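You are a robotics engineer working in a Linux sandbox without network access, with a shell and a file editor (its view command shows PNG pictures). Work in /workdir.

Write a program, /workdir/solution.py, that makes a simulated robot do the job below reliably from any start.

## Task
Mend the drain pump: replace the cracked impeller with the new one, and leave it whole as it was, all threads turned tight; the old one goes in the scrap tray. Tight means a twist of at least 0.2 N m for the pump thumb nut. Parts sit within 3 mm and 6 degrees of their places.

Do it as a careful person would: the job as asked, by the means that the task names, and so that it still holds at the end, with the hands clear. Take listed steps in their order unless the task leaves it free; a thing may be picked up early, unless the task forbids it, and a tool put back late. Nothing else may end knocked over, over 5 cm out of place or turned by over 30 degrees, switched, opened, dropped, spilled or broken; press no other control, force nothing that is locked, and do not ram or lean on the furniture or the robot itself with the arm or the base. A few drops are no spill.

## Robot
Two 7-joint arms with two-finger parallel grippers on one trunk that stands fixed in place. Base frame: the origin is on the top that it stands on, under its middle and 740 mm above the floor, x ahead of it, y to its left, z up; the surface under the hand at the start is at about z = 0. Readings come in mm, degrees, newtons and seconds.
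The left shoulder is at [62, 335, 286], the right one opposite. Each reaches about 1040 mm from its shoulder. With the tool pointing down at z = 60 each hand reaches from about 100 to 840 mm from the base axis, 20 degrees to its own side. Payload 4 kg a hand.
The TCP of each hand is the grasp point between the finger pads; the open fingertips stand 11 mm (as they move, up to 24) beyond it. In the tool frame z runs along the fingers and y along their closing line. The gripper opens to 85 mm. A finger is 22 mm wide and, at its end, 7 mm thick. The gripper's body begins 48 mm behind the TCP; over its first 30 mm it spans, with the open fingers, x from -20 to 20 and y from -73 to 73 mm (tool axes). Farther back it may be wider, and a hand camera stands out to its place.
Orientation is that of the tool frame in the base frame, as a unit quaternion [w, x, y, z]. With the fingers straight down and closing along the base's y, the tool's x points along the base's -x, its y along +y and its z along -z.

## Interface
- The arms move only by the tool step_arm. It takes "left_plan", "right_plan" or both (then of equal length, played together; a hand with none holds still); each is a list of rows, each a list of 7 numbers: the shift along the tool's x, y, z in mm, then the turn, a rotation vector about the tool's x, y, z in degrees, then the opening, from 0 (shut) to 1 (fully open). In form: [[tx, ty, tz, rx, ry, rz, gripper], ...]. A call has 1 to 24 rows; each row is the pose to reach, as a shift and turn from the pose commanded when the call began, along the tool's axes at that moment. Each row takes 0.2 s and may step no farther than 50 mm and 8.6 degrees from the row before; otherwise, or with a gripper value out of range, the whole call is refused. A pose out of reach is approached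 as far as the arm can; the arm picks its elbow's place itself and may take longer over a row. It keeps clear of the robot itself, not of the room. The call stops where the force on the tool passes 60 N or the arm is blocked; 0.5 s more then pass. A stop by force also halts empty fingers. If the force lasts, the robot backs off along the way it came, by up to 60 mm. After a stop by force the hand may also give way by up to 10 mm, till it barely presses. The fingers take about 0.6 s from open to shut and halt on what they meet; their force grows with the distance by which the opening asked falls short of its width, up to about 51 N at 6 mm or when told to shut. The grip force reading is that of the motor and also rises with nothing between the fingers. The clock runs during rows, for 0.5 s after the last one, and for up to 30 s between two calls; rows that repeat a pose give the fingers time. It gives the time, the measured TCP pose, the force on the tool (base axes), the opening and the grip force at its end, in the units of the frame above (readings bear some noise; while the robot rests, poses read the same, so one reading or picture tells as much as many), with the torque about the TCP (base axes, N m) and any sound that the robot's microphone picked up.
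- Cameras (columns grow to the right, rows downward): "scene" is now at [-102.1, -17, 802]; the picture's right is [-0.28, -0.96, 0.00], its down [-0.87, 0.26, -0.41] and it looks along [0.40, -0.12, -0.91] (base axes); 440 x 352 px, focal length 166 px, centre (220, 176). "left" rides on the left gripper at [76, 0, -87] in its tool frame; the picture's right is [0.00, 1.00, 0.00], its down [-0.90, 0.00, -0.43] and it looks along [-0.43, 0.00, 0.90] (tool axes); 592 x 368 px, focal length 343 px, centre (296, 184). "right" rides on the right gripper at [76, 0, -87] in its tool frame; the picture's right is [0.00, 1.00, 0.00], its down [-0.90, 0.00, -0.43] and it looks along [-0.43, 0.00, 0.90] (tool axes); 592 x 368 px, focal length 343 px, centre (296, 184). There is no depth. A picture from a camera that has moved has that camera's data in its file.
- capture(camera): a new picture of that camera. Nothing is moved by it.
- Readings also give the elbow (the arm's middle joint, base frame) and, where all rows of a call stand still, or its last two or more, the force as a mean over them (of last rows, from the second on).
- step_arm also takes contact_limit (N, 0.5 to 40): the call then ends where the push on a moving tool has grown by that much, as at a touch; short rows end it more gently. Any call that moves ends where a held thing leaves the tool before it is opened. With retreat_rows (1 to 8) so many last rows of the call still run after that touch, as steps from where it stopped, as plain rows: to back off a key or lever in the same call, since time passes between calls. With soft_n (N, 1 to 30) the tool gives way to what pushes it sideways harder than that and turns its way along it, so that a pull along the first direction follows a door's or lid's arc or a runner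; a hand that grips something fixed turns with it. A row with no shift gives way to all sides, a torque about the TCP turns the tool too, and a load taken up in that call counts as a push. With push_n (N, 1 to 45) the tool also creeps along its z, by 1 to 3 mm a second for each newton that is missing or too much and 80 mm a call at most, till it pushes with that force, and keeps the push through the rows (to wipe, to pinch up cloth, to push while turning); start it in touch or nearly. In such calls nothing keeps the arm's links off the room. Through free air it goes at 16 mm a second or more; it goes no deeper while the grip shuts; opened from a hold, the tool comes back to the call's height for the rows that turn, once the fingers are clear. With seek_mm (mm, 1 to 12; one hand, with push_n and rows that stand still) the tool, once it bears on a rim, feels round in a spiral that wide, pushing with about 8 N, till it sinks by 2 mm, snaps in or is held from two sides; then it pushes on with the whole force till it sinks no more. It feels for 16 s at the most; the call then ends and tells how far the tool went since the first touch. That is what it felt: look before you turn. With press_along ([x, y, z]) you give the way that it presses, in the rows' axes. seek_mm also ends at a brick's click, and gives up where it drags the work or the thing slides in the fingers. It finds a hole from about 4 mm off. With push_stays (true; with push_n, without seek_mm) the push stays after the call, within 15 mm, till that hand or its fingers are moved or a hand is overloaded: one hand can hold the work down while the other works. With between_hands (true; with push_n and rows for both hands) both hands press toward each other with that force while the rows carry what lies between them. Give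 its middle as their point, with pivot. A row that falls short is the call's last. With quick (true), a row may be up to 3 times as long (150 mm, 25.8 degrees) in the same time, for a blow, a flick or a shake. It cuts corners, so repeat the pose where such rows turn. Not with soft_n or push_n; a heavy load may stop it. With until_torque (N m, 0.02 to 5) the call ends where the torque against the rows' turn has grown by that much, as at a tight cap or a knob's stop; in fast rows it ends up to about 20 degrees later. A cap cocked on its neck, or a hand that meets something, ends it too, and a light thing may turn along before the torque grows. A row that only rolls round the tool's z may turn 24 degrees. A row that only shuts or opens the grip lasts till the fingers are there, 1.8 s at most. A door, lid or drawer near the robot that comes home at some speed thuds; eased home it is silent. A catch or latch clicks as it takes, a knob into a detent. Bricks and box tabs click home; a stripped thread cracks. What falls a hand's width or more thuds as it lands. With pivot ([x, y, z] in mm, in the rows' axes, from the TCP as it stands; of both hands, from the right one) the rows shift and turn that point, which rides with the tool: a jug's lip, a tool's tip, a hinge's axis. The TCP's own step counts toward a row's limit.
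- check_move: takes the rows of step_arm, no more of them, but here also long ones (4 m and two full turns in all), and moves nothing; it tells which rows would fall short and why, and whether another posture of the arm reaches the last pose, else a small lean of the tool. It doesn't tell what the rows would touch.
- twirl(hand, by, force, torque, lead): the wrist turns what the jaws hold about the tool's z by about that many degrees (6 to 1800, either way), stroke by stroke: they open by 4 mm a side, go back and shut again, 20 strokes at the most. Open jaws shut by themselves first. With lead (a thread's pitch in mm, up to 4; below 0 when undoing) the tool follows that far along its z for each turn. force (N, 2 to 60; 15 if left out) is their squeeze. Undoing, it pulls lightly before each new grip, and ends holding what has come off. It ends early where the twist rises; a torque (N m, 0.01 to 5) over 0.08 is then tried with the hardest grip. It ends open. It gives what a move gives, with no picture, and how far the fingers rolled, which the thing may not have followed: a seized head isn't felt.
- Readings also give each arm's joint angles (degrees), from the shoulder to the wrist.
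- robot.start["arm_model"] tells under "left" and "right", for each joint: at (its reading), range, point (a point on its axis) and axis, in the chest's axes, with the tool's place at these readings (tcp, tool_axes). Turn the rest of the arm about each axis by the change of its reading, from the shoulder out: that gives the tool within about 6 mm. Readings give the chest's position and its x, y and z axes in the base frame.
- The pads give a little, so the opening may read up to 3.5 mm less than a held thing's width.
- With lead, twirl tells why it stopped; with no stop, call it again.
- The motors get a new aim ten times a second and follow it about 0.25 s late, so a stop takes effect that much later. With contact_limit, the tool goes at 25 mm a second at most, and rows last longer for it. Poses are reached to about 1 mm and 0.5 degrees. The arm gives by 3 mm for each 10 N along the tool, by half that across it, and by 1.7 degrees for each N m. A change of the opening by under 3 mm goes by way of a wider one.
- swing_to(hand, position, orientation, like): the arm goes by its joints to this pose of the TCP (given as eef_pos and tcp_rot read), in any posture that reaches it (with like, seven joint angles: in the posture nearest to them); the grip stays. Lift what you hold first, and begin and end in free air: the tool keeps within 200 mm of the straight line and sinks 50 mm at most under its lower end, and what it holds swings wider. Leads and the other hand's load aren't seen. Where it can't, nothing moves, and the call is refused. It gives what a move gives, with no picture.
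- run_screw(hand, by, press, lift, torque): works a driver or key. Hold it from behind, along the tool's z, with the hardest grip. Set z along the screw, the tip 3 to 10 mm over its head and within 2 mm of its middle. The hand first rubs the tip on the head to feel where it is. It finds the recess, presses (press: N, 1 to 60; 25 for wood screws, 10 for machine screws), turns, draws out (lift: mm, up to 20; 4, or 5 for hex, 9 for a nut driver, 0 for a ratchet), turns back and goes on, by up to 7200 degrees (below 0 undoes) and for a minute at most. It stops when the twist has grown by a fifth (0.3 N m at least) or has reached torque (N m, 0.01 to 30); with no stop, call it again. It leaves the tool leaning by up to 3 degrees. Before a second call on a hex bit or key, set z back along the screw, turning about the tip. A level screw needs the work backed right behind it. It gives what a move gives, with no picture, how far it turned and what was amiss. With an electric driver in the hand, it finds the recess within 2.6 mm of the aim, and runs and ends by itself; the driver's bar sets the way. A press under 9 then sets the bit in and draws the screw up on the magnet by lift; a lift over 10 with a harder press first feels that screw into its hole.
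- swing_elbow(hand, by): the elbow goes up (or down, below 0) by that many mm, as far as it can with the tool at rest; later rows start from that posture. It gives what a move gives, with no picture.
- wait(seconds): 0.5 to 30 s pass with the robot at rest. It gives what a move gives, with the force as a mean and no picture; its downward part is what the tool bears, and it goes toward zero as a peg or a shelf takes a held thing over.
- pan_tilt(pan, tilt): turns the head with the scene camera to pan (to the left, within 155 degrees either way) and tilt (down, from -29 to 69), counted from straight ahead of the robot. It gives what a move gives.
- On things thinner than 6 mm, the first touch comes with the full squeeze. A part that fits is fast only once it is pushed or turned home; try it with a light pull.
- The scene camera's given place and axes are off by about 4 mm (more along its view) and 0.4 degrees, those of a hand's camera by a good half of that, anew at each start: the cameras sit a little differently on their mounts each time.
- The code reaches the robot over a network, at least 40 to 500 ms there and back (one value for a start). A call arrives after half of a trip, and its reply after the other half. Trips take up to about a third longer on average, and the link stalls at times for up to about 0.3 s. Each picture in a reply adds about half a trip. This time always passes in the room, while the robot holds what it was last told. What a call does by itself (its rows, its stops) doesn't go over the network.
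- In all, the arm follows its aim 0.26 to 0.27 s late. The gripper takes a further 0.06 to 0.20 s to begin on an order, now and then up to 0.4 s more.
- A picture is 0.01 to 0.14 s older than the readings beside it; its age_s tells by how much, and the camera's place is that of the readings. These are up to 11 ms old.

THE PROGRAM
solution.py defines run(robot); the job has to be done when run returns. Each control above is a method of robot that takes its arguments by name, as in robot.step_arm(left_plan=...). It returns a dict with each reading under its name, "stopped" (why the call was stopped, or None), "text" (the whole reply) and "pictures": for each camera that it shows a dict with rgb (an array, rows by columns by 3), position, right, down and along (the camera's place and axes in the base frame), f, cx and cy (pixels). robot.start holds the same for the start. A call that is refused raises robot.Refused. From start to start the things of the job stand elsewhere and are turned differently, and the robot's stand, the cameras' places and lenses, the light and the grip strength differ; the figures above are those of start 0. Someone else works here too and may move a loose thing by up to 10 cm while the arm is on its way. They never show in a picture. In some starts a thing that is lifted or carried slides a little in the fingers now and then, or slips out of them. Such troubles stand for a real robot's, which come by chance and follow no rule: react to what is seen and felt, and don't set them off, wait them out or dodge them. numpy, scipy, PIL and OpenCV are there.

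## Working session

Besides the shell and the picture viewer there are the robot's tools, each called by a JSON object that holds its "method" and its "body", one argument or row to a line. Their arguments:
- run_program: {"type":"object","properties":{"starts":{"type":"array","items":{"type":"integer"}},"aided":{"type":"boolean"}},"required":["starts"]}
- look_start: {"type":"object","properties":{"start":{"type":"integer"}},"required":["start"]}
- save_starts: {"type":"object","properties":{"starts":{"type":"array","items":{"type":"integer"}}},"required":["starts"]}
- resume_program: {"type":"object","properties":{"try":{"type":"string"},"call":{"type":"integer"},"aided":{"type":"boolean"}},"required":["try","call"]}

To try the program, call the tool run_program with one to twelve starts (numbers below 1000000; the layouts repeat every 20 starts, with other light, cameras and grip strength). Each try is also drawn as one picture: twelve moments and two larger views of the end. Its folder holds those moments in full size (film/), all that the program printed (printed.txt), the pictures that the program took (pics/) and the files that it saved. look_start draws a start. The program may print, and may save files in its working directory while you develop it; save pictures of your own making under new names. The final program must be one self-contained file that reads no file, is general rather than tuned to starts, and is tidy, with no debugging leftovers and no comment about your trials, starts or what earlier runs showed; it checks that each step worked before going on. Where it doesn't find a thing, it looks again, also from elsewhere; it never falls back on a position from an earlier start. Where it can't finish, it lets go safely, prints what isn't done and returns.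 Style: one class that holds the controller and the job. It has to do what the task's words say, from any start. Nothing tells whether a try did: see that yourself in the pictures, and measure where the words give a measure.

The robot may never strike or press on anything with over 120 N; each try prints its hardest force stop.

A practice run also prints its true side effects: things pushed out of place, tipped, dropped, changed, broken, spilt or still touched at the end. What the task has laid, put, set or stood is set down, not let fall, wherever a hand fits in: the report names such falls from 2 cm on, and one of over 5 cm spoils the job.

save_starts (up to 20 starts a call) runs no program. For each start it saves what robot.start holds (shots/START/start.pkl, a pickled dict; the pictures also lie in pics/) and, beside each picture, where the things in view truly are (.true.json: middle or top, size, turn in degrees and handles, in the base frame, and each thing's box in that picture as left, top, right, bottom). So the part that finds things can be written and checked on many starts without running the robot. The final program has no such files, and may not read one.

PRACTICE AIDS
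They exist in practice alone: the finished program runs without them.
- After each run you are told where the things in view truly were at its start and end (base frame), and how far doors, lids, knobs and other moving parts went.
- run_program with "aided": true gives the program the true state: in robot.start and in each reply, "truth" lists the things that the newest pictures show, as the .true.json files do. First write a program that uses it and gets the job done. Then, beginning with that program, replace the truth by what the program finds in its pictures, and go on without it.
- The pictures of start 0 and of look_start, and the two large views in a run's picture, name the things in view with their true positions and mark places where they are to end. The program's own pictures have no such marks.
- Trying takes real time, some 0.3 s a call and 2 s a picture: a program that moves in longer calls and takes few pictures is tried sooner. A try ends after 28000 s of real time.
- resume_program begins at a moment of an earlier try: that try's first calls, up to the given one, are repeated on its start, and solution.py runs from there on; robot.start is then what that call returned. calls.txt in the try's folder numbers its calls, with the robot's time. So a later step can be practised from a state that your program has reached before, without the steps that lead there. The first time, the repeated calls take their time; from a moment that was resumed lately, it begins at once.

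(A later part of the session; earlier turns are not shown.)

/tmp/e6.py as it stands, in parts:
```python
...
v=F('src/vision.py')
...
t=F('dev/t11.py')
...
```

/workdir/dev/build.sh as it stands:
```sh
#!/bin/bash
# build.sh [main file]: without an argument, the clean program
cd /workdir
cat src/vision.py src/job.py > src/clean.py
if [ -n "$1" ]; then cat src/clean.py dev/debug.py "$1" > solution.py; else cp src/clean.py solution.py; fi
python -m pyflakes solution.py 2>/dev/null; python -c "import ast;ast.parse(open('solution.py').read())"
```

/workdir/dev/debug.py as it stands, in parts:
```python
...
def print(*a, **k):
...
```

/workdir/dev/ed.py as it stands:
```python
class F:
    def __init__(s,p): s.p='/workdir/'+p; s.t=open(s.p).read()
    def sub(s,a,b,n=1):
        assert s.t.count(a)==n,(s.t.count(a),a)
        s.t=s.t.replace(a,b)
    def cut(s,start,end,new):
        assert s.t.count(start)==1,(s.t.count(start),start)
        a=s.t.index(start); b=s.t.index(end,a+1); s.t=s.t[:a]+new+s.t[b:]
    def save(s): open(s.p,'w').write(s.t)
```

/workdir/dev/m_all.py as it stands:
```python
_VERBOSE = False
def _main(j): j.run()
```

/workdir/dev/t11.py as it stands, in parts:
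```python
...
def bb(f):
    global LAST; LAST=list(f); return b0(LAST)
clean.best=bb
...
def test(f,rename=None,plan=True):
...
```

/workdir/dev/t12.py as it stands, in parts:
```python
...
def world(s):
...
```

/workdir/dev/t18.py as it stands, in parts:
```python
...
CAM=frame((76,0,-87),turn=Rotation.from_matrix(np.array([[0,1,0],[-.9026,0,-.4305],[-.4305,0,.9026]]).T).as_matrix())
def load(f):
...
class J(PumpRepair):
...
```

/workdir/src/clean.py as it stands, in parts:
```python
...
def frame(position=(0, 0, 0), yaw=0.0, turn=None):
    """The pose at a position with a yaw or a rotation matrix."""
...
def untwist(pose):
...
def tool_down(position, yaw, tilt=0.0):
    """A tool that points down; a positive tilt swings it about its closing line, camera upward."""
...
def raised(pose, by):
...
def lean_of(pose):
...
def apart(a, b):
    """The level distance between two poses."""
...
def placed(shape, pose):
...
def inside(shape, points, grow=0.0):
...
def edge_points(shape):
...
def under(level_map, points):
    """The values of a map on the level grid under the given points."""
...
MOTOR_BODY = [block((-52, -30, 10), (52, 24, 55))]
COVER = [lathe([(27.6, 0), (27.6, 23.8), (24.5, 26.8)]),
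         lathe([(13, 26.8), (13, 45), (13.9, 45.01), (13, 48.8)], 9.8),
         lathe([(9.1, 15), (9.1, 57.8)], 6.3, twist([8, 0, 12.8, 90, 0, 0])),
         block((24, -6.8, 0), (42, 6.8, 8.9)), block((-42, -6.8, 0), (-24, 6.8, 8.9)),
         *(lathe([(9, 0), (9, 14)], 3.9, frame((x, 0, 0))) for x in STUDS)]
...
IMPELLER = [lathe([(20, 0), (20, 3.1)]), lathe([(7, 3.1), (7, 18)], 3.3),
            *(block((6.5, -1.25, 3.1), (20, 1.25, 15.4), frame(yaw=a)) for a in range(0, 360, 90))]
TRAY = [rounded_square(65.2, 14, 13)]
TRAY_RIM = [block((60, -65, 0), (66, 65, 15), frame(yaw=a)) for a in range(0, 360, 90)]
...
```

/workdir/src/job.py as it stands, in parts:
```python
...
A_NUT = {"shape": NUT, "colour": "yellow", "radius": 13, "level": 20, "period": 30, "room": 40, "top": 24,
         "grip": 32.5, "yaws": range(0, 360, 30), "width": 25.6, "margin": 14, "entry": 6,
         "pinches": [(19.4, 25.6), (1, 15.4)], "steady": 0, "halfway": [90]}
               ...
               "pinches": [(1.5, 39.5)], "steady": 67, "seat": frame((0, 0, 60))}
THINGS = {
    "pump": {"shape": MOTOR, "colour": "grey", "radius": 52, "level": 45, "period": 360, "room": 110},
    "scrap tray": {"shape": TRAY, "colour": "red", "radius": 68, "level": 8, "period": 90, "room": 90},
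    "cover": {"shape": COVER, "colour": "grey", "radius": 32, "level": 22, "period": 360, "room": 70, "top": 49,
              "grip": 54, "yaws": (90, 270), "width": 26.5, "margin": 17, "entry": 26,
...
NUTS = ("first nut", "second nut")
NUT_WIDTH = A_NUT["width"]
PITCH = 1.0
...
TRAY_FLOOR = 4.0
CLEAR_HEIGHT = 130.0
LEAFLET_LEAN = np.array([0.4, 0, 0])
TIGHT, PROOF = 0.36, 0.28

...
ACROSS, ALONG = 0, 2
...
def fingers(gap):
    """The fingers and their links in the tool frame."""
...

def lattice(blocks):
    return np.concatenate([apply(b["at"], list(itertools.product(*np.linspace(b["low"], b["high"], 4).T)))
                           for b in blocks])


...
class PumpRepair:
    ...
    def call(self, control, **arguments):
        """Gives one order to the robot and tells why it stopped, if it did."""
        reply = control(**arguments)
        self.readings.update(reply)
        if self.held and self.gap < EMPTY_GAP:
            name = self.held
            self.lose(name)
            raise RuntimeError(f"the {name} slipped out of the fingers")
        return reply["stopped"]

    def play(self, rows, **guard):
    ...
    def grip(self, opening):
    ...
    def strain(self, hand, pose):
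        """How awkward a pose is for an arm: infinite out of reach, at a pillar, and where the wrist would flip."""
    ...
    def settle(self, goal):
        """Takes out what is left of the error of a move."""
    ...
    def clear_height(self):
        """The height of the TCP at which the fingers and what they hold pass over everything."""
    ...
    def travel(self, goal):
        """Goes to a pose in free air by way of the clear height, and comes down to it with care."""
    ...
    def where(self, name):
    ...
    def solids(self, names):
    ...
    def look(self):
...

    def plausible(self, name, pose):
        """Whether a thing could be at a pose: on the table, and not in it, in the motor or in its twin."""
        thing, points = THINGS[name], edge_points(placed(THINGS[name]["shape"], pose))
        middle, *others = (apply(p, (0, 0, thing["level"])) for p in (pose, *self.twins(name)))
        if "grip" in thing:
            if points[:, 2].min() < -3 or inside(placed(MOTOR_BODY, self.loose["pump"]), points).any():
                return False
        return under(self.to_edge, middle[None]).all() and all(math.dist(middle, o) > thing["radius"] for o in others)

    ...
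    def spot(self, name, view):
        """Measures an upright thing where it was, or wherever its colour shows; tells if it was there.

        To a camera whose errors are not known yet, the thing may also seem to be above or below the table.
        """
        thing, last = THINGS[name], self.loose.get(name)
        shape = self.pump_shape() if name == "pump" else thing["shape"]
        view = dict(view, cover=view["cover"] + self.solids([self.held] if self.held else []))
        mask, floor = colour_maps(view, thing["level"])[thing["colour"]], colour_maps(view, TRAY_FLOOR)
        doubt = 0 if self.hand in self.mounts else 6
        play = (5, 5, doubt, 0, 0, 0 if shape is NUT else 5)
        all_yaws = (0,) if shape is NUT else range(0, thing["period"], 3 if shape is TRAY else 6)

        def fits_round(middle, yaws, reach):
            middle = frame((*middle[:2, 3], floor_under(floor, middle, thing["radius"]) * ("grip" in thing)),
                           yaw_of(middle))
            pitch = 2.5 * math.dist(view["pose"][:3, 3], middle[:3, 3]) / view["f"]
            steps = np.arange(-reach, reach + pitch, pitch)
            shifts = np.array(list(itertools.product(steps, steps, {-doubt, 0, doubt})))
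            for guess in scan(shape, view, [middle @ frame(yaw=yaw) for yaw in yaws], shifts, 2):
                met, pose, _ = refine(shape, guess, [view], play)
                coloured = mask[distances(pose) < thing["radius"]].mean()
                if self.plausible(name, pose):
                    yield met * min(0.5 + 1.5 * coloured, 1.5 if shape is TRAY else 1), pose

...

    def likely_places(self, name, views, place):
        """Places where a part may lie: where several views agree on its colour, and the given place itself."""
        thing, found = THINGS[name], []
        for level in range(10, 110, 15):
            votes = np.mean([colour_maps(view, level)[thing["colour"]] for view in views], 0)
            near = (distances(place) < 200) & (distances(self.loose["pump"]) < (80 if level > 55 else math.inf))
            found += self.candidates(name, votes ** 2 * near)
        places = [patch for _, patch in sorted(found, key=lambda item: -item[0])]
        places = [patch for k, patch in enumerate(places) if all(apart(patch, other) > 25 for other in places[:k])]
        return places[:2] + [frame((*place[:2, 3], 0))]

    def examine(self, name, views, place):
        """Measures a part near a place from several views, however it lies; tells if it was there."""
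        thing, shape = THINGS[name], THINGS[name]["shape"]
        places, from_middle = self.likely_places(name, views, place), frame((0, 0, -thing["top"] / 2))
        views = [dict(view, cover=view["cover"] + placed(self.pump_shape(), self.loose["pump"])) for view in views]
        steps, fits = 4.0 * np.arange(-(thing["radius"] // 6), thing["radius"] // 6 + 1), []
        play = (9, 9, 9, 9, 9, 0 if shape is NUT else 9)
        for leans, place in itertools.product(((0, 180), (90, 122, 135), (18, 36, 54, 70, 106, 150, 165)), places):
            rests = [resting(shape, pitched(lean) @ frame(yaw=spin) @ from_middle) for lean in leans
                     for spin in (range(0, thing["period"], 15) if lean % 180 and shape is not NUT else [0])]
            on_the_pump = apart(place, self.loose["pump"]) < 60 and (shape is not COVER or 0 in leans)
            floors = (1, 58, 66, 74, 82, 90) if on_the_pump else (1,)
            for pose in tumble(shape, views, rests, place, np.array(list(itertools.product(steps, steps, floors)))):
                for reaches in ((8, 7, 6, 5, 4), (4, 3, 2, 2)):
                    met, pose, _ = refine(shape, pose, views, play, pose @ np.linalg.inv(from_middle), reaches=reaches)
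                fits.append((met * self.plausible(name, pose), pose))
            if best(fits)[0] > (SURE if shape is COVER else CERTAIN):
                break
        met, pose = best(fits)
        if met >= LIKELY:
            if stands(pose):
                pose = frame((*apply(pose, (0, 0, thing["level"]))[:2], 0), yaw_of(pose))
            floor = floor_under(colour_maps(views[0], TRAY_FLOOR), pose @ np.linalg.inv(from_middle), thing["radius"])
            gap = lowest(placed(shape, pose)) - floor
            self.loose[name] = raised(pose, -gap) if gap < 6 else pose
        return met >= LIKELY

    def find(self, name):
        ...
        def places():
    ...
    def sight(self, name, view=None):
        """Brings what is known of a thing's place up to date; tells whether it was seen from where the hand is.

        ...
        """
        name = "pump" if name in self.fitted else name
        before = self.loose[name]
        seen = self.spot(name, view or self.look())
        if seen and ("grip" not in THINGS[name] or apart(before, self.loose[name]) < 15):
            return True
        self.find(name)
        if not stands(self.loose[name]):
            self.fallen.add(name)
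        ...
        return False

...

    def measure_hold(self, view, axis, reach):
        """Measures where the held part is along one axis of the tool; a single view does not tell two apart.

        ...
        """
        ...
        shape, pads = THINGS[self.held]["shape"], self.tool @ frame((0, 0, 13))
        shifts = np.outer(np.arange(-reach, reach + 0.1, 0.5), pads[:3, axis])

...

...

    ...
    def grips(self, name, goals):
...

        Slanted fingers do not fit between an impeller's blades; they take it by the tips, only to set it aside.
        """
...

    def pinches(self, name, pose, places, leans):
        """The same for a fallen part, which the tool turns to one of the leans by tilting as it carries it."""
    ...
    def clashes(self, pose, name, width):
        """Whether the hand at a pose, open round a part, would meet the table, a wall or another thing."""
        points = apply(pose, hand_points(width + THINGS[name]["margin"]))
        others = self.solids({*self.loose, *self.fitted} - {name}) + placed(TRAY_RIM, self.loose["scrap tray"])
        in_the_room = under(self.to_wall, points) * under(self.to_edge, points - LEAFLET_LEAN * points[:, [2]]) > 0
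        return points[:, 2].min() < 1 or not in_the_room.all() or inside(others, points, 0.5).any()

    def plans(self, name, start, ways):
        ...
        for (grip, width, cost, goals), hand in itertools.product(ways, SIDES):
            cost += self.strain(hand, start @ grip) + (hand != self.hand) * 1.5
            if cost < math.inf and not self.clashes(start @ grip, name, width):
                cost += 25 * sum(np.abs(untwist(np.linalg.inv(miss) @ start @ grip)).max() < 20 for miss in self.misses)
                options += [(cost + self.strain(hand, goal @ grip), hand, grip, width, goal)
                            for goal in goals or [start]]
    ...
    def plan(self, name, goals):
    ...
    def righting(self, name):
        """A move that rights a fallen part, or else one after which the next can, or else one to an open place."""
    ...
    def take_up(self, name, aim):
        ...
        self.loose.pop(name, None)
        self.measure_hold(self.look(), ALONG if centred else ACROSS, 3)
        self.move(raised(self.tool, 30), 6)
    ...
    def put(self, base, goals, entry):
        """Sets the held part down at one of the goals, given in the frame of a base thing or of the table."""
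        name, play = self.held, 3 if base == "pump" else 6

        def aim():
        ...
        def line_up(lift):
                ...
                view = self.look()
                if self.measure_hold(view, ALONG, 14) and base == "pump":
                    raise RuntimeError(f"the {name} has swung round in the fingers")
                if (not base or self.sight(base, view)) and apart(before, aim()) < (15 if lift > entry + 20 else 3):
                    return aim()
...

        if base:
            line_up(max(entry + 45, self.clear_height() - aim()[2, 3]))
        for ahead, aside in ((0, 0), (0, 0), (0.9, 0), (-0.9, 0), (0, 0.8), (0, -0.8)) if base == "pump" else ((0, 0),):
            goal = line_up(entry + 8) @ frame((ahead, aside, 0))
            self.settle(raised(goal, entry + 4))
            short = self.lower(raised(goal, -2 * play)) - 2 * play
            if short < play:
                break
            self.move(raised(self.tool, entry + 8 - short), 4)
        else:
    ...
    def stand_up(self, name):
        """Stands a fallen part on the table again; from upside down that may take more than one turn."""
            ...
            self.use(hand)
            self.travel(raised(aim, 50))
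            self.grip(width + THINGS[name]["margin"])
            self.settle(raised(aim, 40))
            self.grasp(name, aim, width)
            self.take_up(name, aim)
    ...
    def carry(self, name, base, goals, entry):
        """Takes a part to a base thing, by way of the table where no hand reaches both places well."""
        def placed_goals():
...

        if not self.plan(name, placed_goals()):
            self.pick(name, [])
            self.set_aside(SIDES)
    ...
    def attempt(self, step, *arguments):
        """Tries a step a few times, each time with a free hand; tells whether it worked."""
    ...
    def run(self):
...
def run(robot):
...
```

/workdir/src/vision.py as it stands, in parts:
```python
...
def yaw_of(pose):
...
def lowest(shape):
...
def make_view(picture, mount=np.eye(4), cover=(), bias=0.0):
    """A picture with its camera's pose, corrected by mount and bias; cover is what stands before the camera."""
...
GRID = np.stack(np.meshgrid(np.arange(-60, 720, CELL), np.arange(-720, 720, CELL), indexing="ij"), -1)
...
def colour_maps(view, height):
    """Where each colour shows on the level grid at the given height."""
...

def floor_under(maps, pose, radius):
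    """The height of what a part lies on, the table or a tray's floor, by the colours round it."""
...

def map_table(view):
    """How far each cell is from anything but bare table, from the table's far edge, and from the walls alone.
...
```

View /workdir/runs/035_start133/film.png

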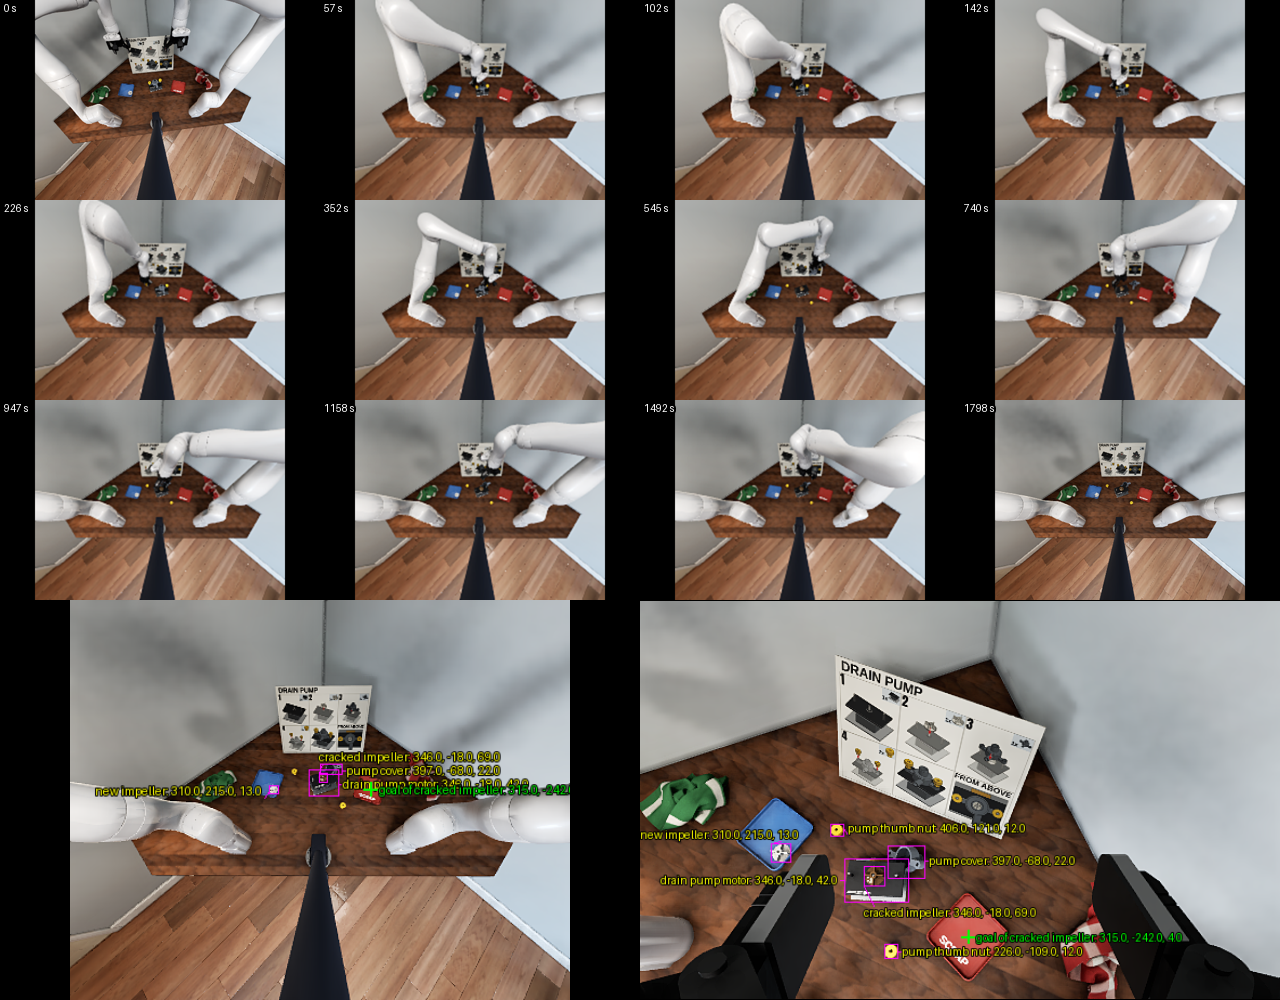

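```bash
cd /workdir/dev && cat > e21.py <<'EOF'
from ed import F
j=F('src/job.py')
j.sub('''THINGS = {
''','''A_TRAY = {"shape": TRAY, "radius": 68, "level": 8, "period": 90, "room": 90}
THINGS = {
''')
j.sub('''    "scrap tray": {"shape": TRAY, "colour": "red", "radius": 68, "level": 8, "period": 90, "room": 90},
''','''    "scrap tray": dict(A_TRAY, colour="red"),
    "spares tray": dict(A_TRAY, colour="blue"),
''')
j.sub('''NUT_WIDTH = A_NUT''','''TRAYS = ("scrap tray", "spares tray")
NUT_WIDTH = A_NUT''')
j.sub('''CLEAR_HEIGHT = 130.0
''','''CLEAR_HEIGHT = 130.0
RUN_IN = frame((0, 0, -70))
''')
j.sub('''        if "grip" in thing:
            if points[:, 2].min() < -3 or inside(placed(MOTOR_BODY, self.loose["pump"]), points).any():
''','''        if "grip" in thing:
            if points[:, 2].min() < -3 or inside(placed(MOTOR_BODY, self.loose["pump"]), points).mean() > 0.2:
''')
j.sub('''    def likely_places(self''','''    def spot_trays(self, name, view):
        """Measures the trays whose rims may be in the way of the fingers at a loose part."""
        for tray in TRAYS:
            if tray not in self.loose or apart(self.loose[tray], self.loose[name]) < 140:
                self.spot(tray, view)

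    def likely_places(self''')
j.sub('''            self.loose[name] = raised(pose, -gap) if gap < 6 else pose
''','''            self.loose[name] = raised(pose, -gap) if gap < 6 else pose
            self.spot_trays(name, views[0])
''')
j.sub('''        before = self.loose[name]
        seen = self.spot(name, view or self.look())
        if seen and ("grip" not in THINGS[name] or apart(before, self.loose[name]) < 15):
            return True
''','''        before, view = self.loose[name], view or self.look()
        seen = self.spot(name, view)
        if seen and "grip" not in THINGS[name]:
            return True
        if seen and apart(before, self.loose[name]) < 15:
            self.spot_trays(name, view)
            return True
''')
j.sub('''    def measure_hold(self, view, axis, reach):''','''    def measure_hold(self, view, axis, least, most):''')
j.sub('''np.arange(-reach, reach + 0.1, 0.5), pads''','''np.arange(least, most + 0.1, 0.5), pads''')
j.sub('''ALONG if centred else ACROSS, 3)''','''ALONG if centred else ACROSS, -3, 3)''')
j.sub('''measure_hold(view, ALONG, 14)''','''measure_hold(view, ALONG, -7, 19)''')
j.cut('''        Slanted fingers do not fit between''','''    def pinches(''','''        Where the fingers do not fit between an impeller's blades, they take it by the tips, only to set it aside.
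        """
        thing = THINGS[name]
        for yaw, tilt in itertools.product(thing["yaws"], range(-30, 31, 10)):
            holds = [(0, thing["grip"] - 19 + 11 * abs(math.sin(math.radians(tilt))), thing["width"], 0)]
            if thing["shape"] is IMPELLER:
                by_the_tips = [(45 + off, level, 39.5, level + abs(off) / 3) for off in (0, -15, 15) for level in (11, 15)]
                holds = holds * (abs(tilt) <= 10) + by_the_tips * (not goals)
            for turn, level, width, cost in holds:
                yield tool_down((0, 0, level), yaw + turn, tilt) @ frame((0, 0, -19)), width, cost, goals

'''.replace('''                by_the_tips = [(45 + off, level, 39.5, level + abs(off) / 3) for off in (0, -15, 15) for level in (11, 15)]
                holds = holds * (abs(tilt) <= 10) + by_the_tips * (not goals)
''','''                tips = [(45 + off, level, 39.5, level + abs(off) / 3) for off in (0, -15, 15) for level in (11, 14.5)]
                holds = holds * (abs(tilt) <= 10) + tips * (not goals)
'''))
j.sub('''        others = self.solids({*self.loose, *self.fitted} - {name}) + placed(TRAY_RIM, self.loose["scrap tray"])
''','''        others = self.solids({*self.loose, *self.fitted} - {name})
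        others += [solid for tray in TRAYS if tray in self.loose for solid in placed(TRAY_RIM, self.loose[tray])]
''')
j.sub('''            cost += self.strain(hand, start @ grip) + (hand != self.hand) * 1.5
            if cost < math.inf and not self.clashes(start @ grip, name, width):
                cost += 25 * sum(np.abs(untwist(np.linalg.inv(miss) @ start @ grip)).max() < 20 for miss in self.misses)
''','''            stages = [start @ grip, start @ grip @ RUN_IN] if name in self.fallen else [start @ grip]
            cost += max(self.strain(hand, stage) for stage in stages) + (hand != self.hand) * 1.5
            if cost < math.inf and not any(self.clashes(stage, name, width) for stage in stages):
                cost += 25 * sum(alike(miss, stages[0]) for miss in self.misses)
''')
j.sub('''def lattice(blocks):''','''def alike(a, b):
    """Whether two poses of the tool put the fingers in about the same places."""
    return math.dist(a[:3, 3], b[:3, 3]) < 20 and (abs((a * b)[:3, 1:3].sum(0)) > 0.94).all()


def lattice(blocks):''')
j.sub('''        name, play = self.held, 3 if base == "pump" else 6
''','''        name = self.held
        play = 3 if base == "pump" else 14 if name in self.fallen else 6
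        near = entry + max(8, play + 2)
        offsets = [(0, 0), (0, 0), (0.9, 0), (-0.9, 0), (0, 0.8), (0, -0.8)] if base == "pump" else [(0, 0)]
''')
j.sub('''(15 if lift > entry + 20 else 3)''','''(15 if lift > near else 3)''')
j.sub('''        if base:
            line_up(max(entry + 45, self.clear_height() - aim()[2, 3]))
        for ahead, aside in ((0, 0), (0, 0), (0.9, 0), (-0.9, 0), (0, 0.8), (0, -0.8)) if base == "pump" else ((0, 0),):
            goal = line_up(entry + 8) @ frame((ahead, aside, 0))
            self.settle(raised(goal, entry + 4))
''','''        line_up(max(entry + 45, self.clear_height() - aim()[2, 3]))
        for ahead, aside in offsets:
            goal = line_up(near) @ frame((ahead, aside, 0))
            self.settle(raised(goal, near - 4))
''')
j.sub('''raised(self.tool, entry + 8 - short), 4)''','''raised(self.tool, near - short), 4)''')
j.sub('''            self.travel(raised(aim, 50))
            self.grip(width + THINGS[name]["margin"])
            self.settle(raised(aim, 40))
''','''            self.travel(aim @ RUN_IN)
            self.grip(width + THINGS[name]["margin"])
            self.settle(aim @ frame((0, 0, -45)))
''')
j.sub('''        """Takes a part to a base thing, by way of the table where no hand reaches both places well."""''','''        """Takes a part to a base thing; by way of the table where no grip suits both places."""''')
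j.sub('''        if not self.plan(name, placed_goals()):
''','''        if sum(apart(miss, self.where(name)) < 15 for miss in self.misses) > 1 or not self.plan(name, placed_goals()):
''')
j.save()
EOF
PYTHONPATH=. python e21.py; cd ..; dev/build.sh dev/m_all.py; awk 'length>120{print FILENAME": "FNR": "length}' src/job.py; cat dev/t17.py | head -40; cat dev/m_back.py; ls runs/035_start133 | grep -v fit_; ls shots | tr '\n' ' '
```

```text
from t12 import *
def one(s):
    j=world(s)
    if j is None: print(s,'none'); return
    rng=np.random.default_rng(s); home=j.loose['new impeller']; out=[]
    j.fitted={}
    for k in range(25):
        d=rng.uniform(30,100); a=rng.uniform(0,6.283)
        p=frame(home[:3,3]+(d*math.cos(a),d*math.sin(a),0),rng.uniform(0,360)) if k else home
        pts=edge_points(placed(IMPELLER,p))
        if k and (inside(j.solids(['pump']),pts,15).any() or not under(j.bench,pts).all() or apart(p,j.loose['scrap tray'])<110): continue
        j.loose['new impeller']=p
        goals=[j.loose['pump']@THINGS['new impeller']['seat']@frame(yaw=a) for a in range(0,360,90)]
        m=j.plan('new impeller',goals); tag=''
        if not m: m=j.plan('new impeller',[]); tag='t'
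        out.append(tag+('%s%d'%(m[0][0],round(180-lean_of(m[1]))) if m else 'NONE(%d,%d w%d p%d)'%(*p[:2,3],under(j.to_edge,p[None,:3,3])[0],apart(p,j.loose['pump']))))
    print(s,home[:2,3],' '.join(out),flush=True)
if __name__=='__main__':
    from multiprocessing import Pool
    with Pool(2) as p: p.map(one,(12,17,5,4,3),1)
_VERBOSE = False
_FROM = ('031_start104', 365)
def _let_fall(j, name, up=0):
    if up: j.move(raised(j.tool, up))
    j.lose(name); j.grip(45)
    j.free_the_hand()
    print(name, 'recovered', j.attempt(lambda: name in j.fallen and j.stand_up(name)), name in j.fitted)
def _main(j):
    j.attempt(j.fit, 'first nut')
    j.attempt(j.unscrew, 'first nut'); _let_fall(j, 'first nut', -15)
    print(j.attempt(j.take_off, 'first nut'))
    j.attempt(j.pick, 'cover', []); _let_fall(j, 'cover', -8)
    print(j.attempt(j.take_off, 'cover'))
    j.attempt(j.pick, 'new impeller', []); _let_fall(j, 'new impeller', -5)
    print(j.attempt(j.fit, 'new impeller'))
    j.attempt(j.pick, 'new impeller', []); _let_fall(j, 'new impeller', 20)
    print(j.attempt(j.fit, 'new impeller'))
    print(j.attempt(j.fit, 'cover'))
    j.attempt(j.pick, 'cover', []); _let_fall(j, 'cover', 20)
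    print(j.attempt(j.fit, 'cover'))
    j.attempt(j.park, j.hand)
calls.txt
examine_031.pkl
examine_036.pkl
examine_041.pkl
examine_050.pkl
examine_053.pkl
examine_057.pkl
examine_061.pkl
examine_064.pkl
examine_068.pkl
examine_071.pkl
examine_075.pkl
examine_078.pkl
examine_081.pkl
examine_085.pkl
examine_088.pkl
examine_092.pkl
examine_095.pkl
examine_099.pkl
examine_102.pkl
examine_105.pkl
examine_109.pkl
examine_112.pkl
examine_116.pkl
examine_119.pkl
examine_123.pkl
examine_126.pkl
film
film.png
log.txt
pics
printed.txt
solution.py
state_0000.pkl
state_0018.pkl
state_0142.pkl
state_0268.pkl
state_0309.pkl
state_0605.pkl
0 1 10 11 12 13 14 15 16 17 18 19 2 3 4 5 6 7 8 9 
```

```bash
cd /workdir/dev && cat > e22.py <<'EOF'
from ed import F
j=F('src/job.py'); v=F('src/vision.py')
v.cut('def floor_under(','def map_table(','')
v.save()
j.sub('''        mask, floor = colour_maps(view, thing["level"])[thing["colour"]], colour_maps(view, TRAY_FLOOR)
''','''        mask = colour_maps(view, thing["level"])[thing["colour"]]
''')
j.sub('''            middle = frame((*middle[:2, 3], floor_under(floor, middle, thing["radius"]) * ("grip" in thing)),
                           yaw_of(middle))
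''','''            middle = frame((*middle[:2, 3], self.floor(middle) if "grip" in thing else 0), yaw_of(middle))
''')
j.cut('''    def spot_trays(self''','''    def likely_places(''','''    def spot_trays(self, place, view):
        """Measures the trays that a part at a place may lie in or next to."""
        for tray in TRAYS:
            if tray not in self.loose or apart(self.loose[tray], place) < 140:
                self.spot(tray, view)

''')
j.sub('''    def plausible(self''','''    def floor(self, place):
        """The height of what a part at a place lies on: the table or a tray's floor."""
        offsets = [np.linalg.solve(self.loose[tray], place)[:2, 3] for tray in TRAYS if tray in self.loose]
        return TRAY_FLOOR * any(abs(offset).max() < 62 for offset in offsets)

    def plausible(self''')
j.sub('''            floor = floor_under(colour_maps(views[0], TRAY_FLOOR), pose @ np.linalg.inv(from_middle), thing["radius"])
            gap = lowest(placed(shape, pose)) - floor
''','''            self.spot_trays(pose, views[0])
            gap = lowest(placed(shape, pose)) - self.floor(pose @ np.linalg.inv(from_middle))
''')
j.sub('''            self.spot_trays(name, views[0])
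''','')
j.sub('''        seen = self.spot(name, view)
        if seen and "grip" not in THINGS[name]:
            return True
        if seen and apart(before, self.loose[name]) < 15:
            self.spot_trays(name, view)
            return True
''','''        is_part = "grip" in THINGS[name]
        if is_part:
            self.spot_trays(before, view)
        if self.spot(name, view) and not (is_part and apart(before, self.loose[name]) > 15):
            return True
''')
j.save()
EOF
PYTHONPATH=. python e22.py; cd ..; dev/build.sh dev/m_all.py
cat > dev/t19.py <<'EOF'
"""offline: spares tray in the views of the new impeller"""
from t18 import *
def one(run):
    log=open(f'/workdir/runs/{run}/log.txt').read(); s=int(run.split('start')[1])%20
    st=pickle.load(open(sorted(glob.glob(f'/workdir/runs/{run}/state_*.pkl'))[-1],'rb'))
    fs=sorted(f for f in glob.glob(f'/workdir/runs/{run}/pics/*.json') if 'true' not in f and not f.split('/')[-1].startswith('000'))
    tr=[t for f in glob.glob(f'/workdir/shots/{s}/pics/*.true.json') for t in (lambda x:x['things'] if isinstance(x,dict) else x)(json.load(open(f))) if t['name']=='spares tray']
    j=J.__new__(J); j.__dict__.update(st); j.held=None; j.loose={k:v for k,v in j.loose.items() if k in('pump','scrap tray')}
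    j.free,j.to_edge,j.to_wall=map_table(make_view(load(fs[0]))); j.bench=(j.to_edge>25)&(GRID[...,0]>70)
    out=[]
    for n,name,x,y,z in re.findall(r'pic (\d+) spot (new impeller|first nut|second nut|cover) True.*TRUE \[(.*?), (.*?)\] z(\S+)',log)[:10]:
        f=fs[int(n)-1]; j.hand=f.split('_')[-1][:-5]; p=load(f); tool=make_view(p)['pose']@np.linalg.inv(CAM)
        m,b=j.mounts[j.hand]; v=make_view(p,m,placed(fingers(38),tool),b)
        if name!='new impeller': j.loose.pop('spares tray',None)
        t0=time.process_time(); ok=j.spot('spares tray',v); q=j.loose.get('spares tray')
        if ok: out.append('%s %s y%.0f%s'%(name[0],q[:2,3]-tr[0]['centre'][:2],(yaw_of(q)-tr[0]['yaw']+45)%90-45,' fl%d/%s'%(j.floor(frame((float(x),float(y),0))),z) if name[0]=='n' else ''))
        else: out.append(name[0]+'-')
    return run+' '+' | '.join(out)
if __name__=='__main__':
    from multiprocessing import Pool
    with Pool(2) as p:
        for o in p.imap(one,sys.argv[1:]): print(o,flush=True)
EOF
cd dev; export OMP_NUM_THREADS=1; python t19.py 034_start12{0,1,2,6,7} 035_start1{23,28,29,30,34} 031_start{12,104} 027_start{5,17,11}
```

```text
034_start120 n [8.2 7.2] y-0 fl0/0.0 | n [-0.3 -1.4] y-0 fl0/0.0 | n [ 0.3 -2.5] y0 fl0/0.0 | c- | c- | f [-1.7  0. ] y-0 | f [-2.1 -0.3] y-1 | s- | s-
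034_start121 n [ 0.2 -0.1] y-1 fl4/4.0 | n [ 0.3 -0.9] y-0 fl4/4.0 | c- | c- | c- | c- | f- | f- | f- | f-
034_start122 n [-1.5  0.7] y-0 fl0/0.0 | n- | c- | c- | f- | f- | s- | s-
034_start126 n [ 1.4 -0.9] y-0 fl4/4.0 | n [-0.9 -0.6] y-1 fl4/4.0 | c- | c- | f- | f- | s- | s-
034_start127 n [-0.3 -0.2] y-0 fl0/0.0 | n [1.2 0.2] y-0 fl0/0.0 | c- | c- | f- | f- | s- | s-
035_start123 n [-0.1  0.2] y0 fl4/4.0 | n [-0.1  0. ] y0 fl4/4.0 | c- | c- | f- | f- | f- | f- | s- | s-
035_start128 n [ 0.8 -0.5] y-0 fl4/4.0 | n [ 0.6 -0.8] y-0 fl4/4.0 | c- | c- | f- | f- | s- | s-
035_start129 n [ 0.1 -0.8] y0 fl0/0.0 | n [-1.1 -0.9] y0 fl0/0.0 | n [0.6 0.2] y0 fl0/0.0 | n [0.  0.2] y0 fl0/0.0 | n [0.4 1.6] y0 fl0/0.0 | n [0.6 1.6] y0 fl0/0.0 | n [1.  1.9] y0 fl0/0.0 | n [1.4 1.9] y0 fl0/0.0 | n [0.3 1.6] y0 fl0/0.0 | n [-0.3  1.7] y0 fl0/0.0
035_start130 n [-0.9  1.5] y0 fl0/0.0 | n- | c- | c- | f- | f- | s- | s-
035_start134 n [-0.  -0.4] y-1 fl0/0.0 | n [-0.1 -0.5] y-0 fl0/0.0 | c- | c- | f- | f- | s- | s-
031_start12 n [-1.9 -1.5] y0 fl0/0.0 | n [ 0.3 -0.5] y0 fl0/0.0 | n- | n- | c- | c- | f- | f- | s- | s-
031_start104 n- | n- | c- | c- | f- | f- | s- | s-
027_start5 n- | n- | c- | c- | f [ 0.1 -0.3] y-1 | f- | f- | f- | s- | s-
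027_start17 n- | n- | c- | c- | f- | f- | s- | s-
027_start11 n- | n- | c- | c- | c- | c- | f- | f- | s- | s-
```

```bash
cd /workdir && python - <<'EOF'
import json,glob,numpy as np,math
for s in range(20):
    T={}
    for f in glob.glob(f'shots/{s}/pics/*.true.json'):
        x=json.load(open(f)); x=x['things'] if isinstance(x,dict) else x
        for t in x: T[t['name']]=t
    if 'spares tray' in T and 'new impeller' in T:
        a,b=T['spares tray'],T['new impeller']; d=np.subtract(b['centre'][:2],a['centre'][:2]); y=math.radians(a['yaw'])
        print(s,a['centre'],b['centre'],np.round([d@[math.cos(y),math.sin(y)],d@[-math.sin(y),math.cos(y)]]),(b['yaw']-a['yaw'])%90)
    else: print(s,list(T))
EOF
grep -h "spot new imp" runs/034_start120/log.txt runs/031_start104/log.txt runs/027_start17/log.txt | cut -c1-60
```

```text
0 [215.0, 231.0, 7.0] [291.0, 319.0, 9.0] [-104.   52.] 71.0
1 [316.0, 296.0, 7.0] [344.0, 254.0, 13.0] [38. 34.] 7.0
2 [290.0, 304.0, 7.0] [376.0, 277.0, 9.0] [13. 89.] 43.0
3 [290.0, 202.0, 7.0] [295.0, 172.0, 13.0] [ 28. -11.] 68.0
4 ['drain pump motor', 'new impeller', 'pump cover', 'pump thumb nut', 'pmp scrap', 'drain pump leaflet', 'red tea towel', 'scrap tray']
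5 [232.0, 256.0, 7.0] [137.0, 82.0, 9.0] [ 139. -142.] 36.0
6 [282.0, 222.0, 7.0] [321.0, 255.0, 13.0] [-30.  41.] 76.0
7 [288.0, 361.0, 7.0] [307.0, 269.0, 9.0] [94. -4.] 64.0
8 [307.0, 259.0, 7.0] [272.0, 232.0, 13.0] [ 21. -39.] 22.0
9 [220.0, 190.0, 7.0] [249.0, 276.0, 9.0] [-88.  21.] 81.0
10 [330.0, 196.0, 7.0] [373.0, 91.0, 9.0] [112. -19.] 81.0
11 [409.0, 177.0, 7.0] [282.0, 85.0, 9.0] [ 116. -105.] 89.0
12 [321.0, 436.0, 7.0] [196.0, 410.0, 9.0] [ -14. -127.] 30.0
13 [344.0, 250.0, 7.0] [310.0, 215.0, 13.0] [ 41. -26.] 28.0
14 [273.0, 356.0, 7.0] [288.0, 226.0, 9.0] [131.  -3.] 16.0
15 [332.0, 183.0, 7.0] [314.0, 283.0, 9.0] [-96. -33.] 88.0
16 [268.0, 242.0, 7.0] [256.0, 213.0, 13.0] [ 26. -18.] 74.0
17 [280.0, 221.0, 7.0] [262.0, 350.0, 9.0] [-129.   16.] 86.0
18 [303.0, 215.0, 7.0] [335.0, 195.0, 13.0] [23. 30.] 46.0
19 [274.0, 320.0, 7.0] [268.0, 299.0, 13.0] [22.  0.] 80.0
 543.4      pic 43 spot new impeller True met 0.80 of 3 [0.8
 566.8      pic 47 spot new impeller True met 0.78 of 3 [0.7
 569.9      pic 48 spot new impeller True met 0.69 of 3 [0.5
 483.6      pic 36 spot new impeller True met 0.63 of 3 [0.6
 491.2      pic 37 spot new impeller True met 0.58 of 3 [0.3
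 586.1      pic 42 spot new impeller True met 0.67 of 3 [0.6
 589.8      pic 43 spot new impeller True met 0.58 of 6 [0.5
```

```bash
cd /workdir && sed -n 1,30p dev/t12.py | cut -c1-220
```

```text
from t5 import *
import pickle,sys,time,types
def world(s):
    r=pickle.load(open(f'/workdir/shots/{s}/start.pkl','rb')); truth={x['name']:x for c in ('scene','left','right') for x in json.load(open(f'/workdir/shots/{s}/pics/000_{c}.true.json'))['things']}
    runs=sorted(glob.glob(f'/workdir/runs/0??_start{s}'))
    P=[p for run in runs if int(run.split('/')[-1][:3])>=16 for p in load(run.split('/')[-1])[1:2] if 'scene' in p['name'] and int(p['name'][:3])<20]
    j=PumpRepair(types.SimpleNamespace(start=r))
    j.free,j.to_edge,j.to_wall=map_table(make_view(P[-1] if P else r['pictures']['scene'])); j.bench=(j.to_edge>25)&(GRID[...,0]>70)
    for n,tn in (("pump",'drain pump motor'), ("scrap tray",'scrap tray'), ("new impeller",'new impeller')):
        if tn not in truth: return None
        j.loose[n]=frame((*truth[tn]['centre'][:2],0),truth[tn]['yaw'])
    j.hand=j.best_hand(j.loose['pump'][:3,3])
    return j
def one(a):
    s,name,lean,seed=a; spin=None
    if not isinstance(lean,int): spin=180-math.degrees(math.atan2(-lean[1],-lean[0])); lean=round(math.degrees(math.acos(-lean[2])))
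    j=world(s)
    if j is None: return None
    rng=np.random.default_rng(seed+100*s); th=THINGS[name]
    j.fitted.pop(name,None); j.fallen.add(name); j.loose.pop(name,None)
    while True:
        p=resting(th['shape'],frame(j.loose['pump'][:3,3]+(*rng.normal(0,100,2),0),rng.uniform(0,360))@pitched(lean)@frame(yaw=rng.uniform(0,360) if spin is None else spin))
        pts=edge_points(placed(th['shape'],p))
        if not inside(j.solids({*j.loose,*j.fitted}),pts,1).any() and under(j.bench,pts).all() and np.hypot(*pts[:,:2].T).min()>60: break
    j.loose[name]=p; t=time.time(); out='%2d %-12s %3d at %4.0f %4.0f pump %3.0f wall %3.0f:'%(s,name,lean,*p[:2,3],apart(p,j.loose['pump']),under(j.to_edge,p[None,:3,3])[0])
    tl=lambda T:math.degrees(math.atan2(T[2,0],-T[2,2]))
    for k in range(5):
        m=j.righting(name)
        if not m: out+=' NONE'; break
        h,aim,w,goal=m; rel=goal@np.linalg.inv(j.loose[name])@aim
```

```bash
cd /workdir/dev && cat > t20.py <<'EOF'
from t12 import *
def one(s):
    j=world(s)
    truth={x['name']:x for c in ('scene','left','right') for x in json.load(open(f'/workdir/shots/{s}/pics/000_{c}.true.json'))['things']}
    if j is None or 'spares tray' not in truth: return '%d none'%s
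    t=truth['spares tray']; tray=j.loose['spares tray']=frame((*t['centre'][:2],0),t['yaw'])
    rng=np.random.default_rng(s); home=j.loose['new impeller']; out=[]
    j.fitted={}
    for k in range(14):
        if k==0: p=home
        elif k<8: p=tray@frame((*np.clip(rng.uniform(-70,70,2),-42,42),0),rng.uniform(0,360))
        else: p=tray@frame(yaw=90*k)@frame((86,rng.uniform(-60,60),0),rng.uniform(0,360))
        p=raised(p,j.floor(p))
        pts=edge_points(placed(IMPELLER,p))
        if k and (inside(j.solids(['pump']),pts,15).any() or not under(j.bench,pts).all()): continue
        j.loose['new impeller']=p
        goals=[j.loose['pump']@THINGS['new impeller']['seat']@frame(yaw=a) for a in range(0,360,90)]
        m=j.plan('new impeller',goals); tag=''
        if not m: m=j.plan('new impeller',[]); tag='t'
        out.append(tag+('%s%d/w%d/z%d'%(m[0][0],round(180-lean_of(m[1])),m[2],m[1][2,3]-p[2,3]) if m else 'NONE(%d,%d w%d p%d)'%(*p[:2,3],under(j.to_edge,p[None,:3,3])[0],apart(p,j.loose['pump']))))
    return '%d '%s+' '.join(out)
if __name__=='__main__':
    from multiprocessing import Pool
    with Pool(2) as p:
        for o in p.imap(one,(1,6,8,9,13,2,7,15,18,19)): print(o)
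EOF
export OMP_NUM_THREADS=1; time python t20.py; python t11.py 035_start133 2>&1 | head -9 | cut -c1-200
```

```text
1 tr0/w39/z33 r0/w24/z29 tr0/w39/z33 tr0/w39/z33 tl0/w39/z33 tl0/w39/z33 r0/w24/z29 tr10/w39/z29 tr0/w39/z30 l0/w24/z29 tr10/w39/z29 r0/w24/z29 tr0/w39/z30 r0/w24/z29
6 tr0/w39/z33 r0/w24/z29 r0/w24/z29 r0/w24/z29 tr0/w39/z33 tr0/w39/z33 tr0/w39/z33 r0/w24/z29 r10/w24/z31 tl0/w39/z30 r0/w24/z29 r0/w24/z29 r0/w24/z29 l0/w24/z29
8 r0/w24/z29 tr0/w39/z33 tr0/w39/z33 r0/w24/z29 tr0/w39/z30 tr0/w39/z33 r0/w24/z29 r0/w24/z29 r0/w24/z29 tr0/w39/z30 r10/w24/z31 r0/w24/z29 r0/w24/z29 r0/w24/z29
9 tr0/w39/z30 r0/w24/z29 r0/w24/z29 tr0/w39/z33 r0/w24/z29 tr0/w39/z33 tr0/w39/z33 r0/w24/z29 tr0/w39/z30 r0/w24/z29 tr10/w39/z29 r0/w24/z29 r0/w24/z29 tr0/w39/z30
13 r10/w24/z31 tl0/w39/z33 tr0/w39/z33 r0/w24/z29 tr0/w39/z33 tr0/w39/z33 l0/w24/z29 tr0/w39/z30 tr0/w39/z30 tl0/w39/z30 tr10/w39/z29 tr0/w39/z30 tr0/w39/z30 tl0/w39/z30
2 r0/w24/z29 r0/w24/z29 tr10/w39/z29 tr10/w39/z33 r0/w24/z29 r0/w24/z29 tr0/w39/z33 r0/w24/z29 r0/w24/z29 tl0/w39/z30 tr10/w39/z29 r0/w24/z29 tr0/w39/z30 l0/w24/z29
7 r0/w24/z29 tr10/w39/z29 r10/w24/z31 tl10/w39/z29 r10/w24/z31 tr10/w39/z29 tr10/w39/z33 tr10/w39/z29 r0/w24/z29 tl0/w39/z30 tr20/w39/z28 r0/w24/z29 tr0/w39/z30 tl0/w39/z30
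15 r0/w24/z29 l0/w24/z29 l0/w24/z29 l0/w24/z29 tl0/w39/z33 tl0/w39/z30 tr0/w39/z30 l10/w24/z31 tl0/w39/z30 tl0/w39/z30 r0/w24/z29 tr0/w39/z30 tl0/w39/z30 l0/w24/z29
18 l0/w24/z29 l0/w24/z29 tr0/w39/z33 l0/w24/z29 tr0/w39/z33 tl0/w39/z33 tr0/w39/z33 l0/w24/z29 tl0/w39/z30 l0/w24/z29 r0/w24/z29 r0/w24/z29 l0/w24/z29 l0/w24/z29
19 r0/w24/z29 tr0/w39/z30 tr10/w39/z33 r10/w24/z31 tr0/w39/z33 r0/w24/z29 r0/w24/z29 tr0/w39/z33 tr0/w39/z30 tr0/w39/z30 tl10/w39/z29 r0/w24/z29 tr0/w39/z30 r0/w24/z29
start133/examine_068.pkl cover False [409.  -82.2  24.5] lean 0 TRUE [397.0, -68.0, 22.0] 138 [[13, 107], [13, 107], [12, 122], [12, 122], [10, 122]] 36 75.1s
start133/examine_092.pkl cover False [409.  -82.2  24.5] lean 0 TRUE [397.0, -68.0, 22.0] 138 [[11, 122], [11, 122], [11, 98], [11, 98], [11, 120]] 36 84.3s
start133/examine_116.pkl cover False [409.  -82.2  24.5] lean 0 TRUE [397.0, -68.0, 22.0] 138 [[14, 108], [14, 108], [11, 123], [11, 123], [11, 122]] 36 80.3s
multiprocessing.pool.RemoteTraceback: 
"""
Traceback (most recent call last):
real	0m6.418s
user	0m10.876s
sys	0m0.177s
```

```bash
cd /workdir/dev && export OMP_NUM_THREADS=1; timeout 400 python - <<'EOF' 2>&1 | tail -12 | cut -c1-220
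from t11 import *
for n in ('057','061'):
    j=test(f'/workdir/runs/035_start133/examine_{n}.pkl')
    pts=edge_points(placed(COVER,j.loose['cover'])); print(inside(placed(MOTOR_BODY,j.loose['pump']),pts).mean(), j.loose.keys())
    m=j.righting('cover'); print(m and (m[0],m[1][:3,3],lean_of(m[1]),m[2],lean_of(m[3])))
EOF
```

```text
Traceback (most recent call last):
  File "<stdin>", line 3, in <module>
  File "/workdir/dev/t11.py", line 22, in test
    print(f[-24:],name,ok,c,'lean %.0f'%lean_of(p),'TRUE',tr['centre'],tr['tilt'],np.array([(m*100,lean_of(q)) for m,q in sorted(LAST,key=lambda x:-x[0])[:5]]).astype(int).tolist(),len(LAST),'%.1fs'%(time.time()-t))
                                                                                                   ~~~~~~~^^^
  File "/workdir/src/clean.py", line 61, in lean_of
    return math.degrees(math.acos(np.clip(pose[2, 2], -1, 1)))
                                          ~~~~^^^^^^
TypeError: 'NoneType' object is not subscriptable
```

```bash
cd /workdir/dev && sed -i 's/global LAST; LAST=list(f); return b0(LAST)/global LAST\n    f=list(f)\n    if sys._getframe(1).f_code.co_name=="examine": LAST=f\n    return b0(f)/' t11.py; export OMP_NUM_THREADS=1; timeout 500 python - <<'EOF' 2>&1 | tail -12 | cut -c1-220
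from t11 import *
for n in ('057','061'):
    j=test(f'/workdir/runs/035_start133/examine_{n}.pkl')
    pts=edge_points(placed(COVER,j.loose['cover'])); print(inside(placed(MOTOR_BODY,j.loose['pump']),pts).mean(), j.loose.keys())
    m=j.righting('cover'); print(m and (m[0],m[1][:3,3],lean_of(m[1]),m[2],lean_of(m[3])))
EOF
```

```text
start133/examine_057.pkl cover True [411.7 -66.   27.1] lean 138 TRUE [397.0, -68.0, 22.0] 138 [[59, 137], [57, 137], [45, 135], [36, 135], [28, 176]] 24 18.1s
0.049586776859504134 dict_keys(['pump', 'scrap tray', 'new impeller', 'first nut', 'second nut', 'cover'])
('right', array([424. , -87.9,  26. ]), 135.0, 26.5, 45.00000000000001)
start133/examine_061.pkl cover True [411.5 -65.8  27.1] lean 138 TRUE [397.0, -68.0, 22.0] 138 [[60, 138], [57, 137], [39, 134], [35, 135], [24, 172]] 24 18.6s
0.0512396694214876 dict_keys(['pump', 'scrap tray', 'new impeller', 'first nut', 'second nut', 'cover'])
('right', array([413.6, -69.5,  43.3]), 135.00000000000003, 55.2, 45.00000000000001)
```

```bash
cd /workdir && ls runs/035_start129 | grep state; grep STEP runs/035_start129/log.txt; cat > dev/m_res.py <<'EOF'
_VERBOSE = False
_CASES = {551: ('035_start133', 268, 3), 427: ('035_start133', 268, 3)}
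_run = run
def run(robot):
    global _FROM, _CASE
    _CASE = min(_CASES, key=lambda t: abs(t - robot.start['t'])); _FROM = _CASES[_CASE][:2]
    _run(robot)
def _main(j):
    steps = [(j.survey,), *((j.take_off, n) for n in (*NUTS, 'cover')), (j.scrap, 'cracked impeller'), (j.fit, 'new impeller'), (j.fit, 'cover'), *((j.fasten, n) for n in NUTS)]
    if _CASE == 551:
        j.fitted.pop('cover'); j.loose['cover'] = frame((470, 163, 0)); j.fallen.add('cover'); j.opening['left'] = 32
        print(j.attempt(lambda: j.stand_up('cover')))
        return
    for s in steps[_CASES[_CASE][2]:7]: print(s[1:], j.attempt(*s))
    j.attempt(j.park, j.hand)
EOF
sed -n '268p;317p' runs/035_start133/calls.txt
```

```text
state_0000.pkl
state_0020.pkl
state_0139.pkl
state_0260.pkl
state_0284.pkl
state_0310.pkl
state_0480.pkl
state_0483.pkl
   0.0  STEP () #0
  50.6  STEP ('first nut',) #20
 263.8  STEP ('second nut',) #139
 470.7  STEP ('cover',) #260
 511.8  STEP ('cracked impeller',) #284
 554.1  STEP ('new impeller',) #310
 879.1  STEP () #480
 883.2  STEP ('right',) #483
268 427.4 s step_arm
317 551.2 s step_arm
```

```bash
cd /workdir && sed -i "s/427: ('035_start133', 268, 3)}/427: ('035_start133', 268, 3), 554.1: ('035_start129', 310, 5)}/" dev/m_res.py && dev/build.sh dev/m_res.py
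```

```text
(no output)
```

{"method": "resume_program", "body": {
  "try": "035_start133",
  "call": 317,
  "aided": true
}}

```text
start 133: the program ran to its end; ended at 826 s after 119 calls; force stops 0; side effects: none; picture: runs/036_start133/film.png
truly, at the start (base frame, mm): drain pump motor middle [351.0, -24.0, 42.0], turned -81.0 degrees; new impeller middle [310.0, 215.0, 13.0], turned 16.0 degrees; pump cover middle [336.0, -27.0, 82.0], turned -81.0 degrees; pump thumb nut middle [344.0, 23.0, 84.0], turned -81.0 degrees; pump thumb nut middle [359.0, -72.0, 84.0], turned -81.0 degrees; cracked impeller middle [351.0, -24.0, 69.0], turned -81.0 degrees; pmp scrap top [315.0, -242.0, 4.0], turned -111.0 degrees; drain pump leaflet middle [621.0, -21.0, 133.0], turned -90.0 degrees; spares tray middle [344.0, 250.0, 7.0], turned -102.0 degrees; scrap tray middle [315.0, -242.0, 7.0], turned -111.0 degrees; green glass cloth middle [339.0, 470.0, 22.0], its own corners [[393.0, 522.0, 7.0], [354.0, 424.0, 1.0], [402.0, 441.0, 32.0], [273.0, 596.0, 1.0]], 25% lying open
truly, at the end (base frame, mm): drain pump motor middle [346.0, -21.0, 42.0], turned -70.0 degrees; new impeller middle [310.0, 215.0, 13.0], turned 16.0 degrees; pump cover middle [488.0, -177.0, 24.0], turned 127.0 degrees; pump thumb nut middle [406.0, 121.0, 12.0], turned 70.0 degrees; pump thumb nut middle [226.0, -109.0, 12.0], turned 32.0 degrees; cracked impeller middle [346.0, -21.0, 69.0], turned -70.0 degrees; pmp scrap top [315.0, -242.0, 4.0], turned -111.0 degrees; drain pump leaflet middle [628.0, -20.0, 133.0], turned -89.0 degrees; scrap tray middle [315.0, -242.0, 7.0], turned -111.0 degrees; red tea towel middle [386.0, -500.0, 21.0], its own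 corners [[260.0, -504.0, 1.0], [351.0, -550.0, 1.0], [525.0, -449.0, 1.0], [416.0, -546.0, 23.0]], 19% lying open
604 s #288 Trouble: the cover slipped out of the fingers
713 s #339 Trouble: 'cover'
731 s #347 Trouble: 'cover'
750 s #355 Trouble: 'cover'
769 s #363 Trouble: 'cover'
788 s #371 Trouble: 'cover'
807 s #379 Trouble: 'cover'
826 s #387 Trouble: 'cover'
826 s #387 False
826 s #387 END real 253 s, cpu 78 s, pics 35 calls 387
```

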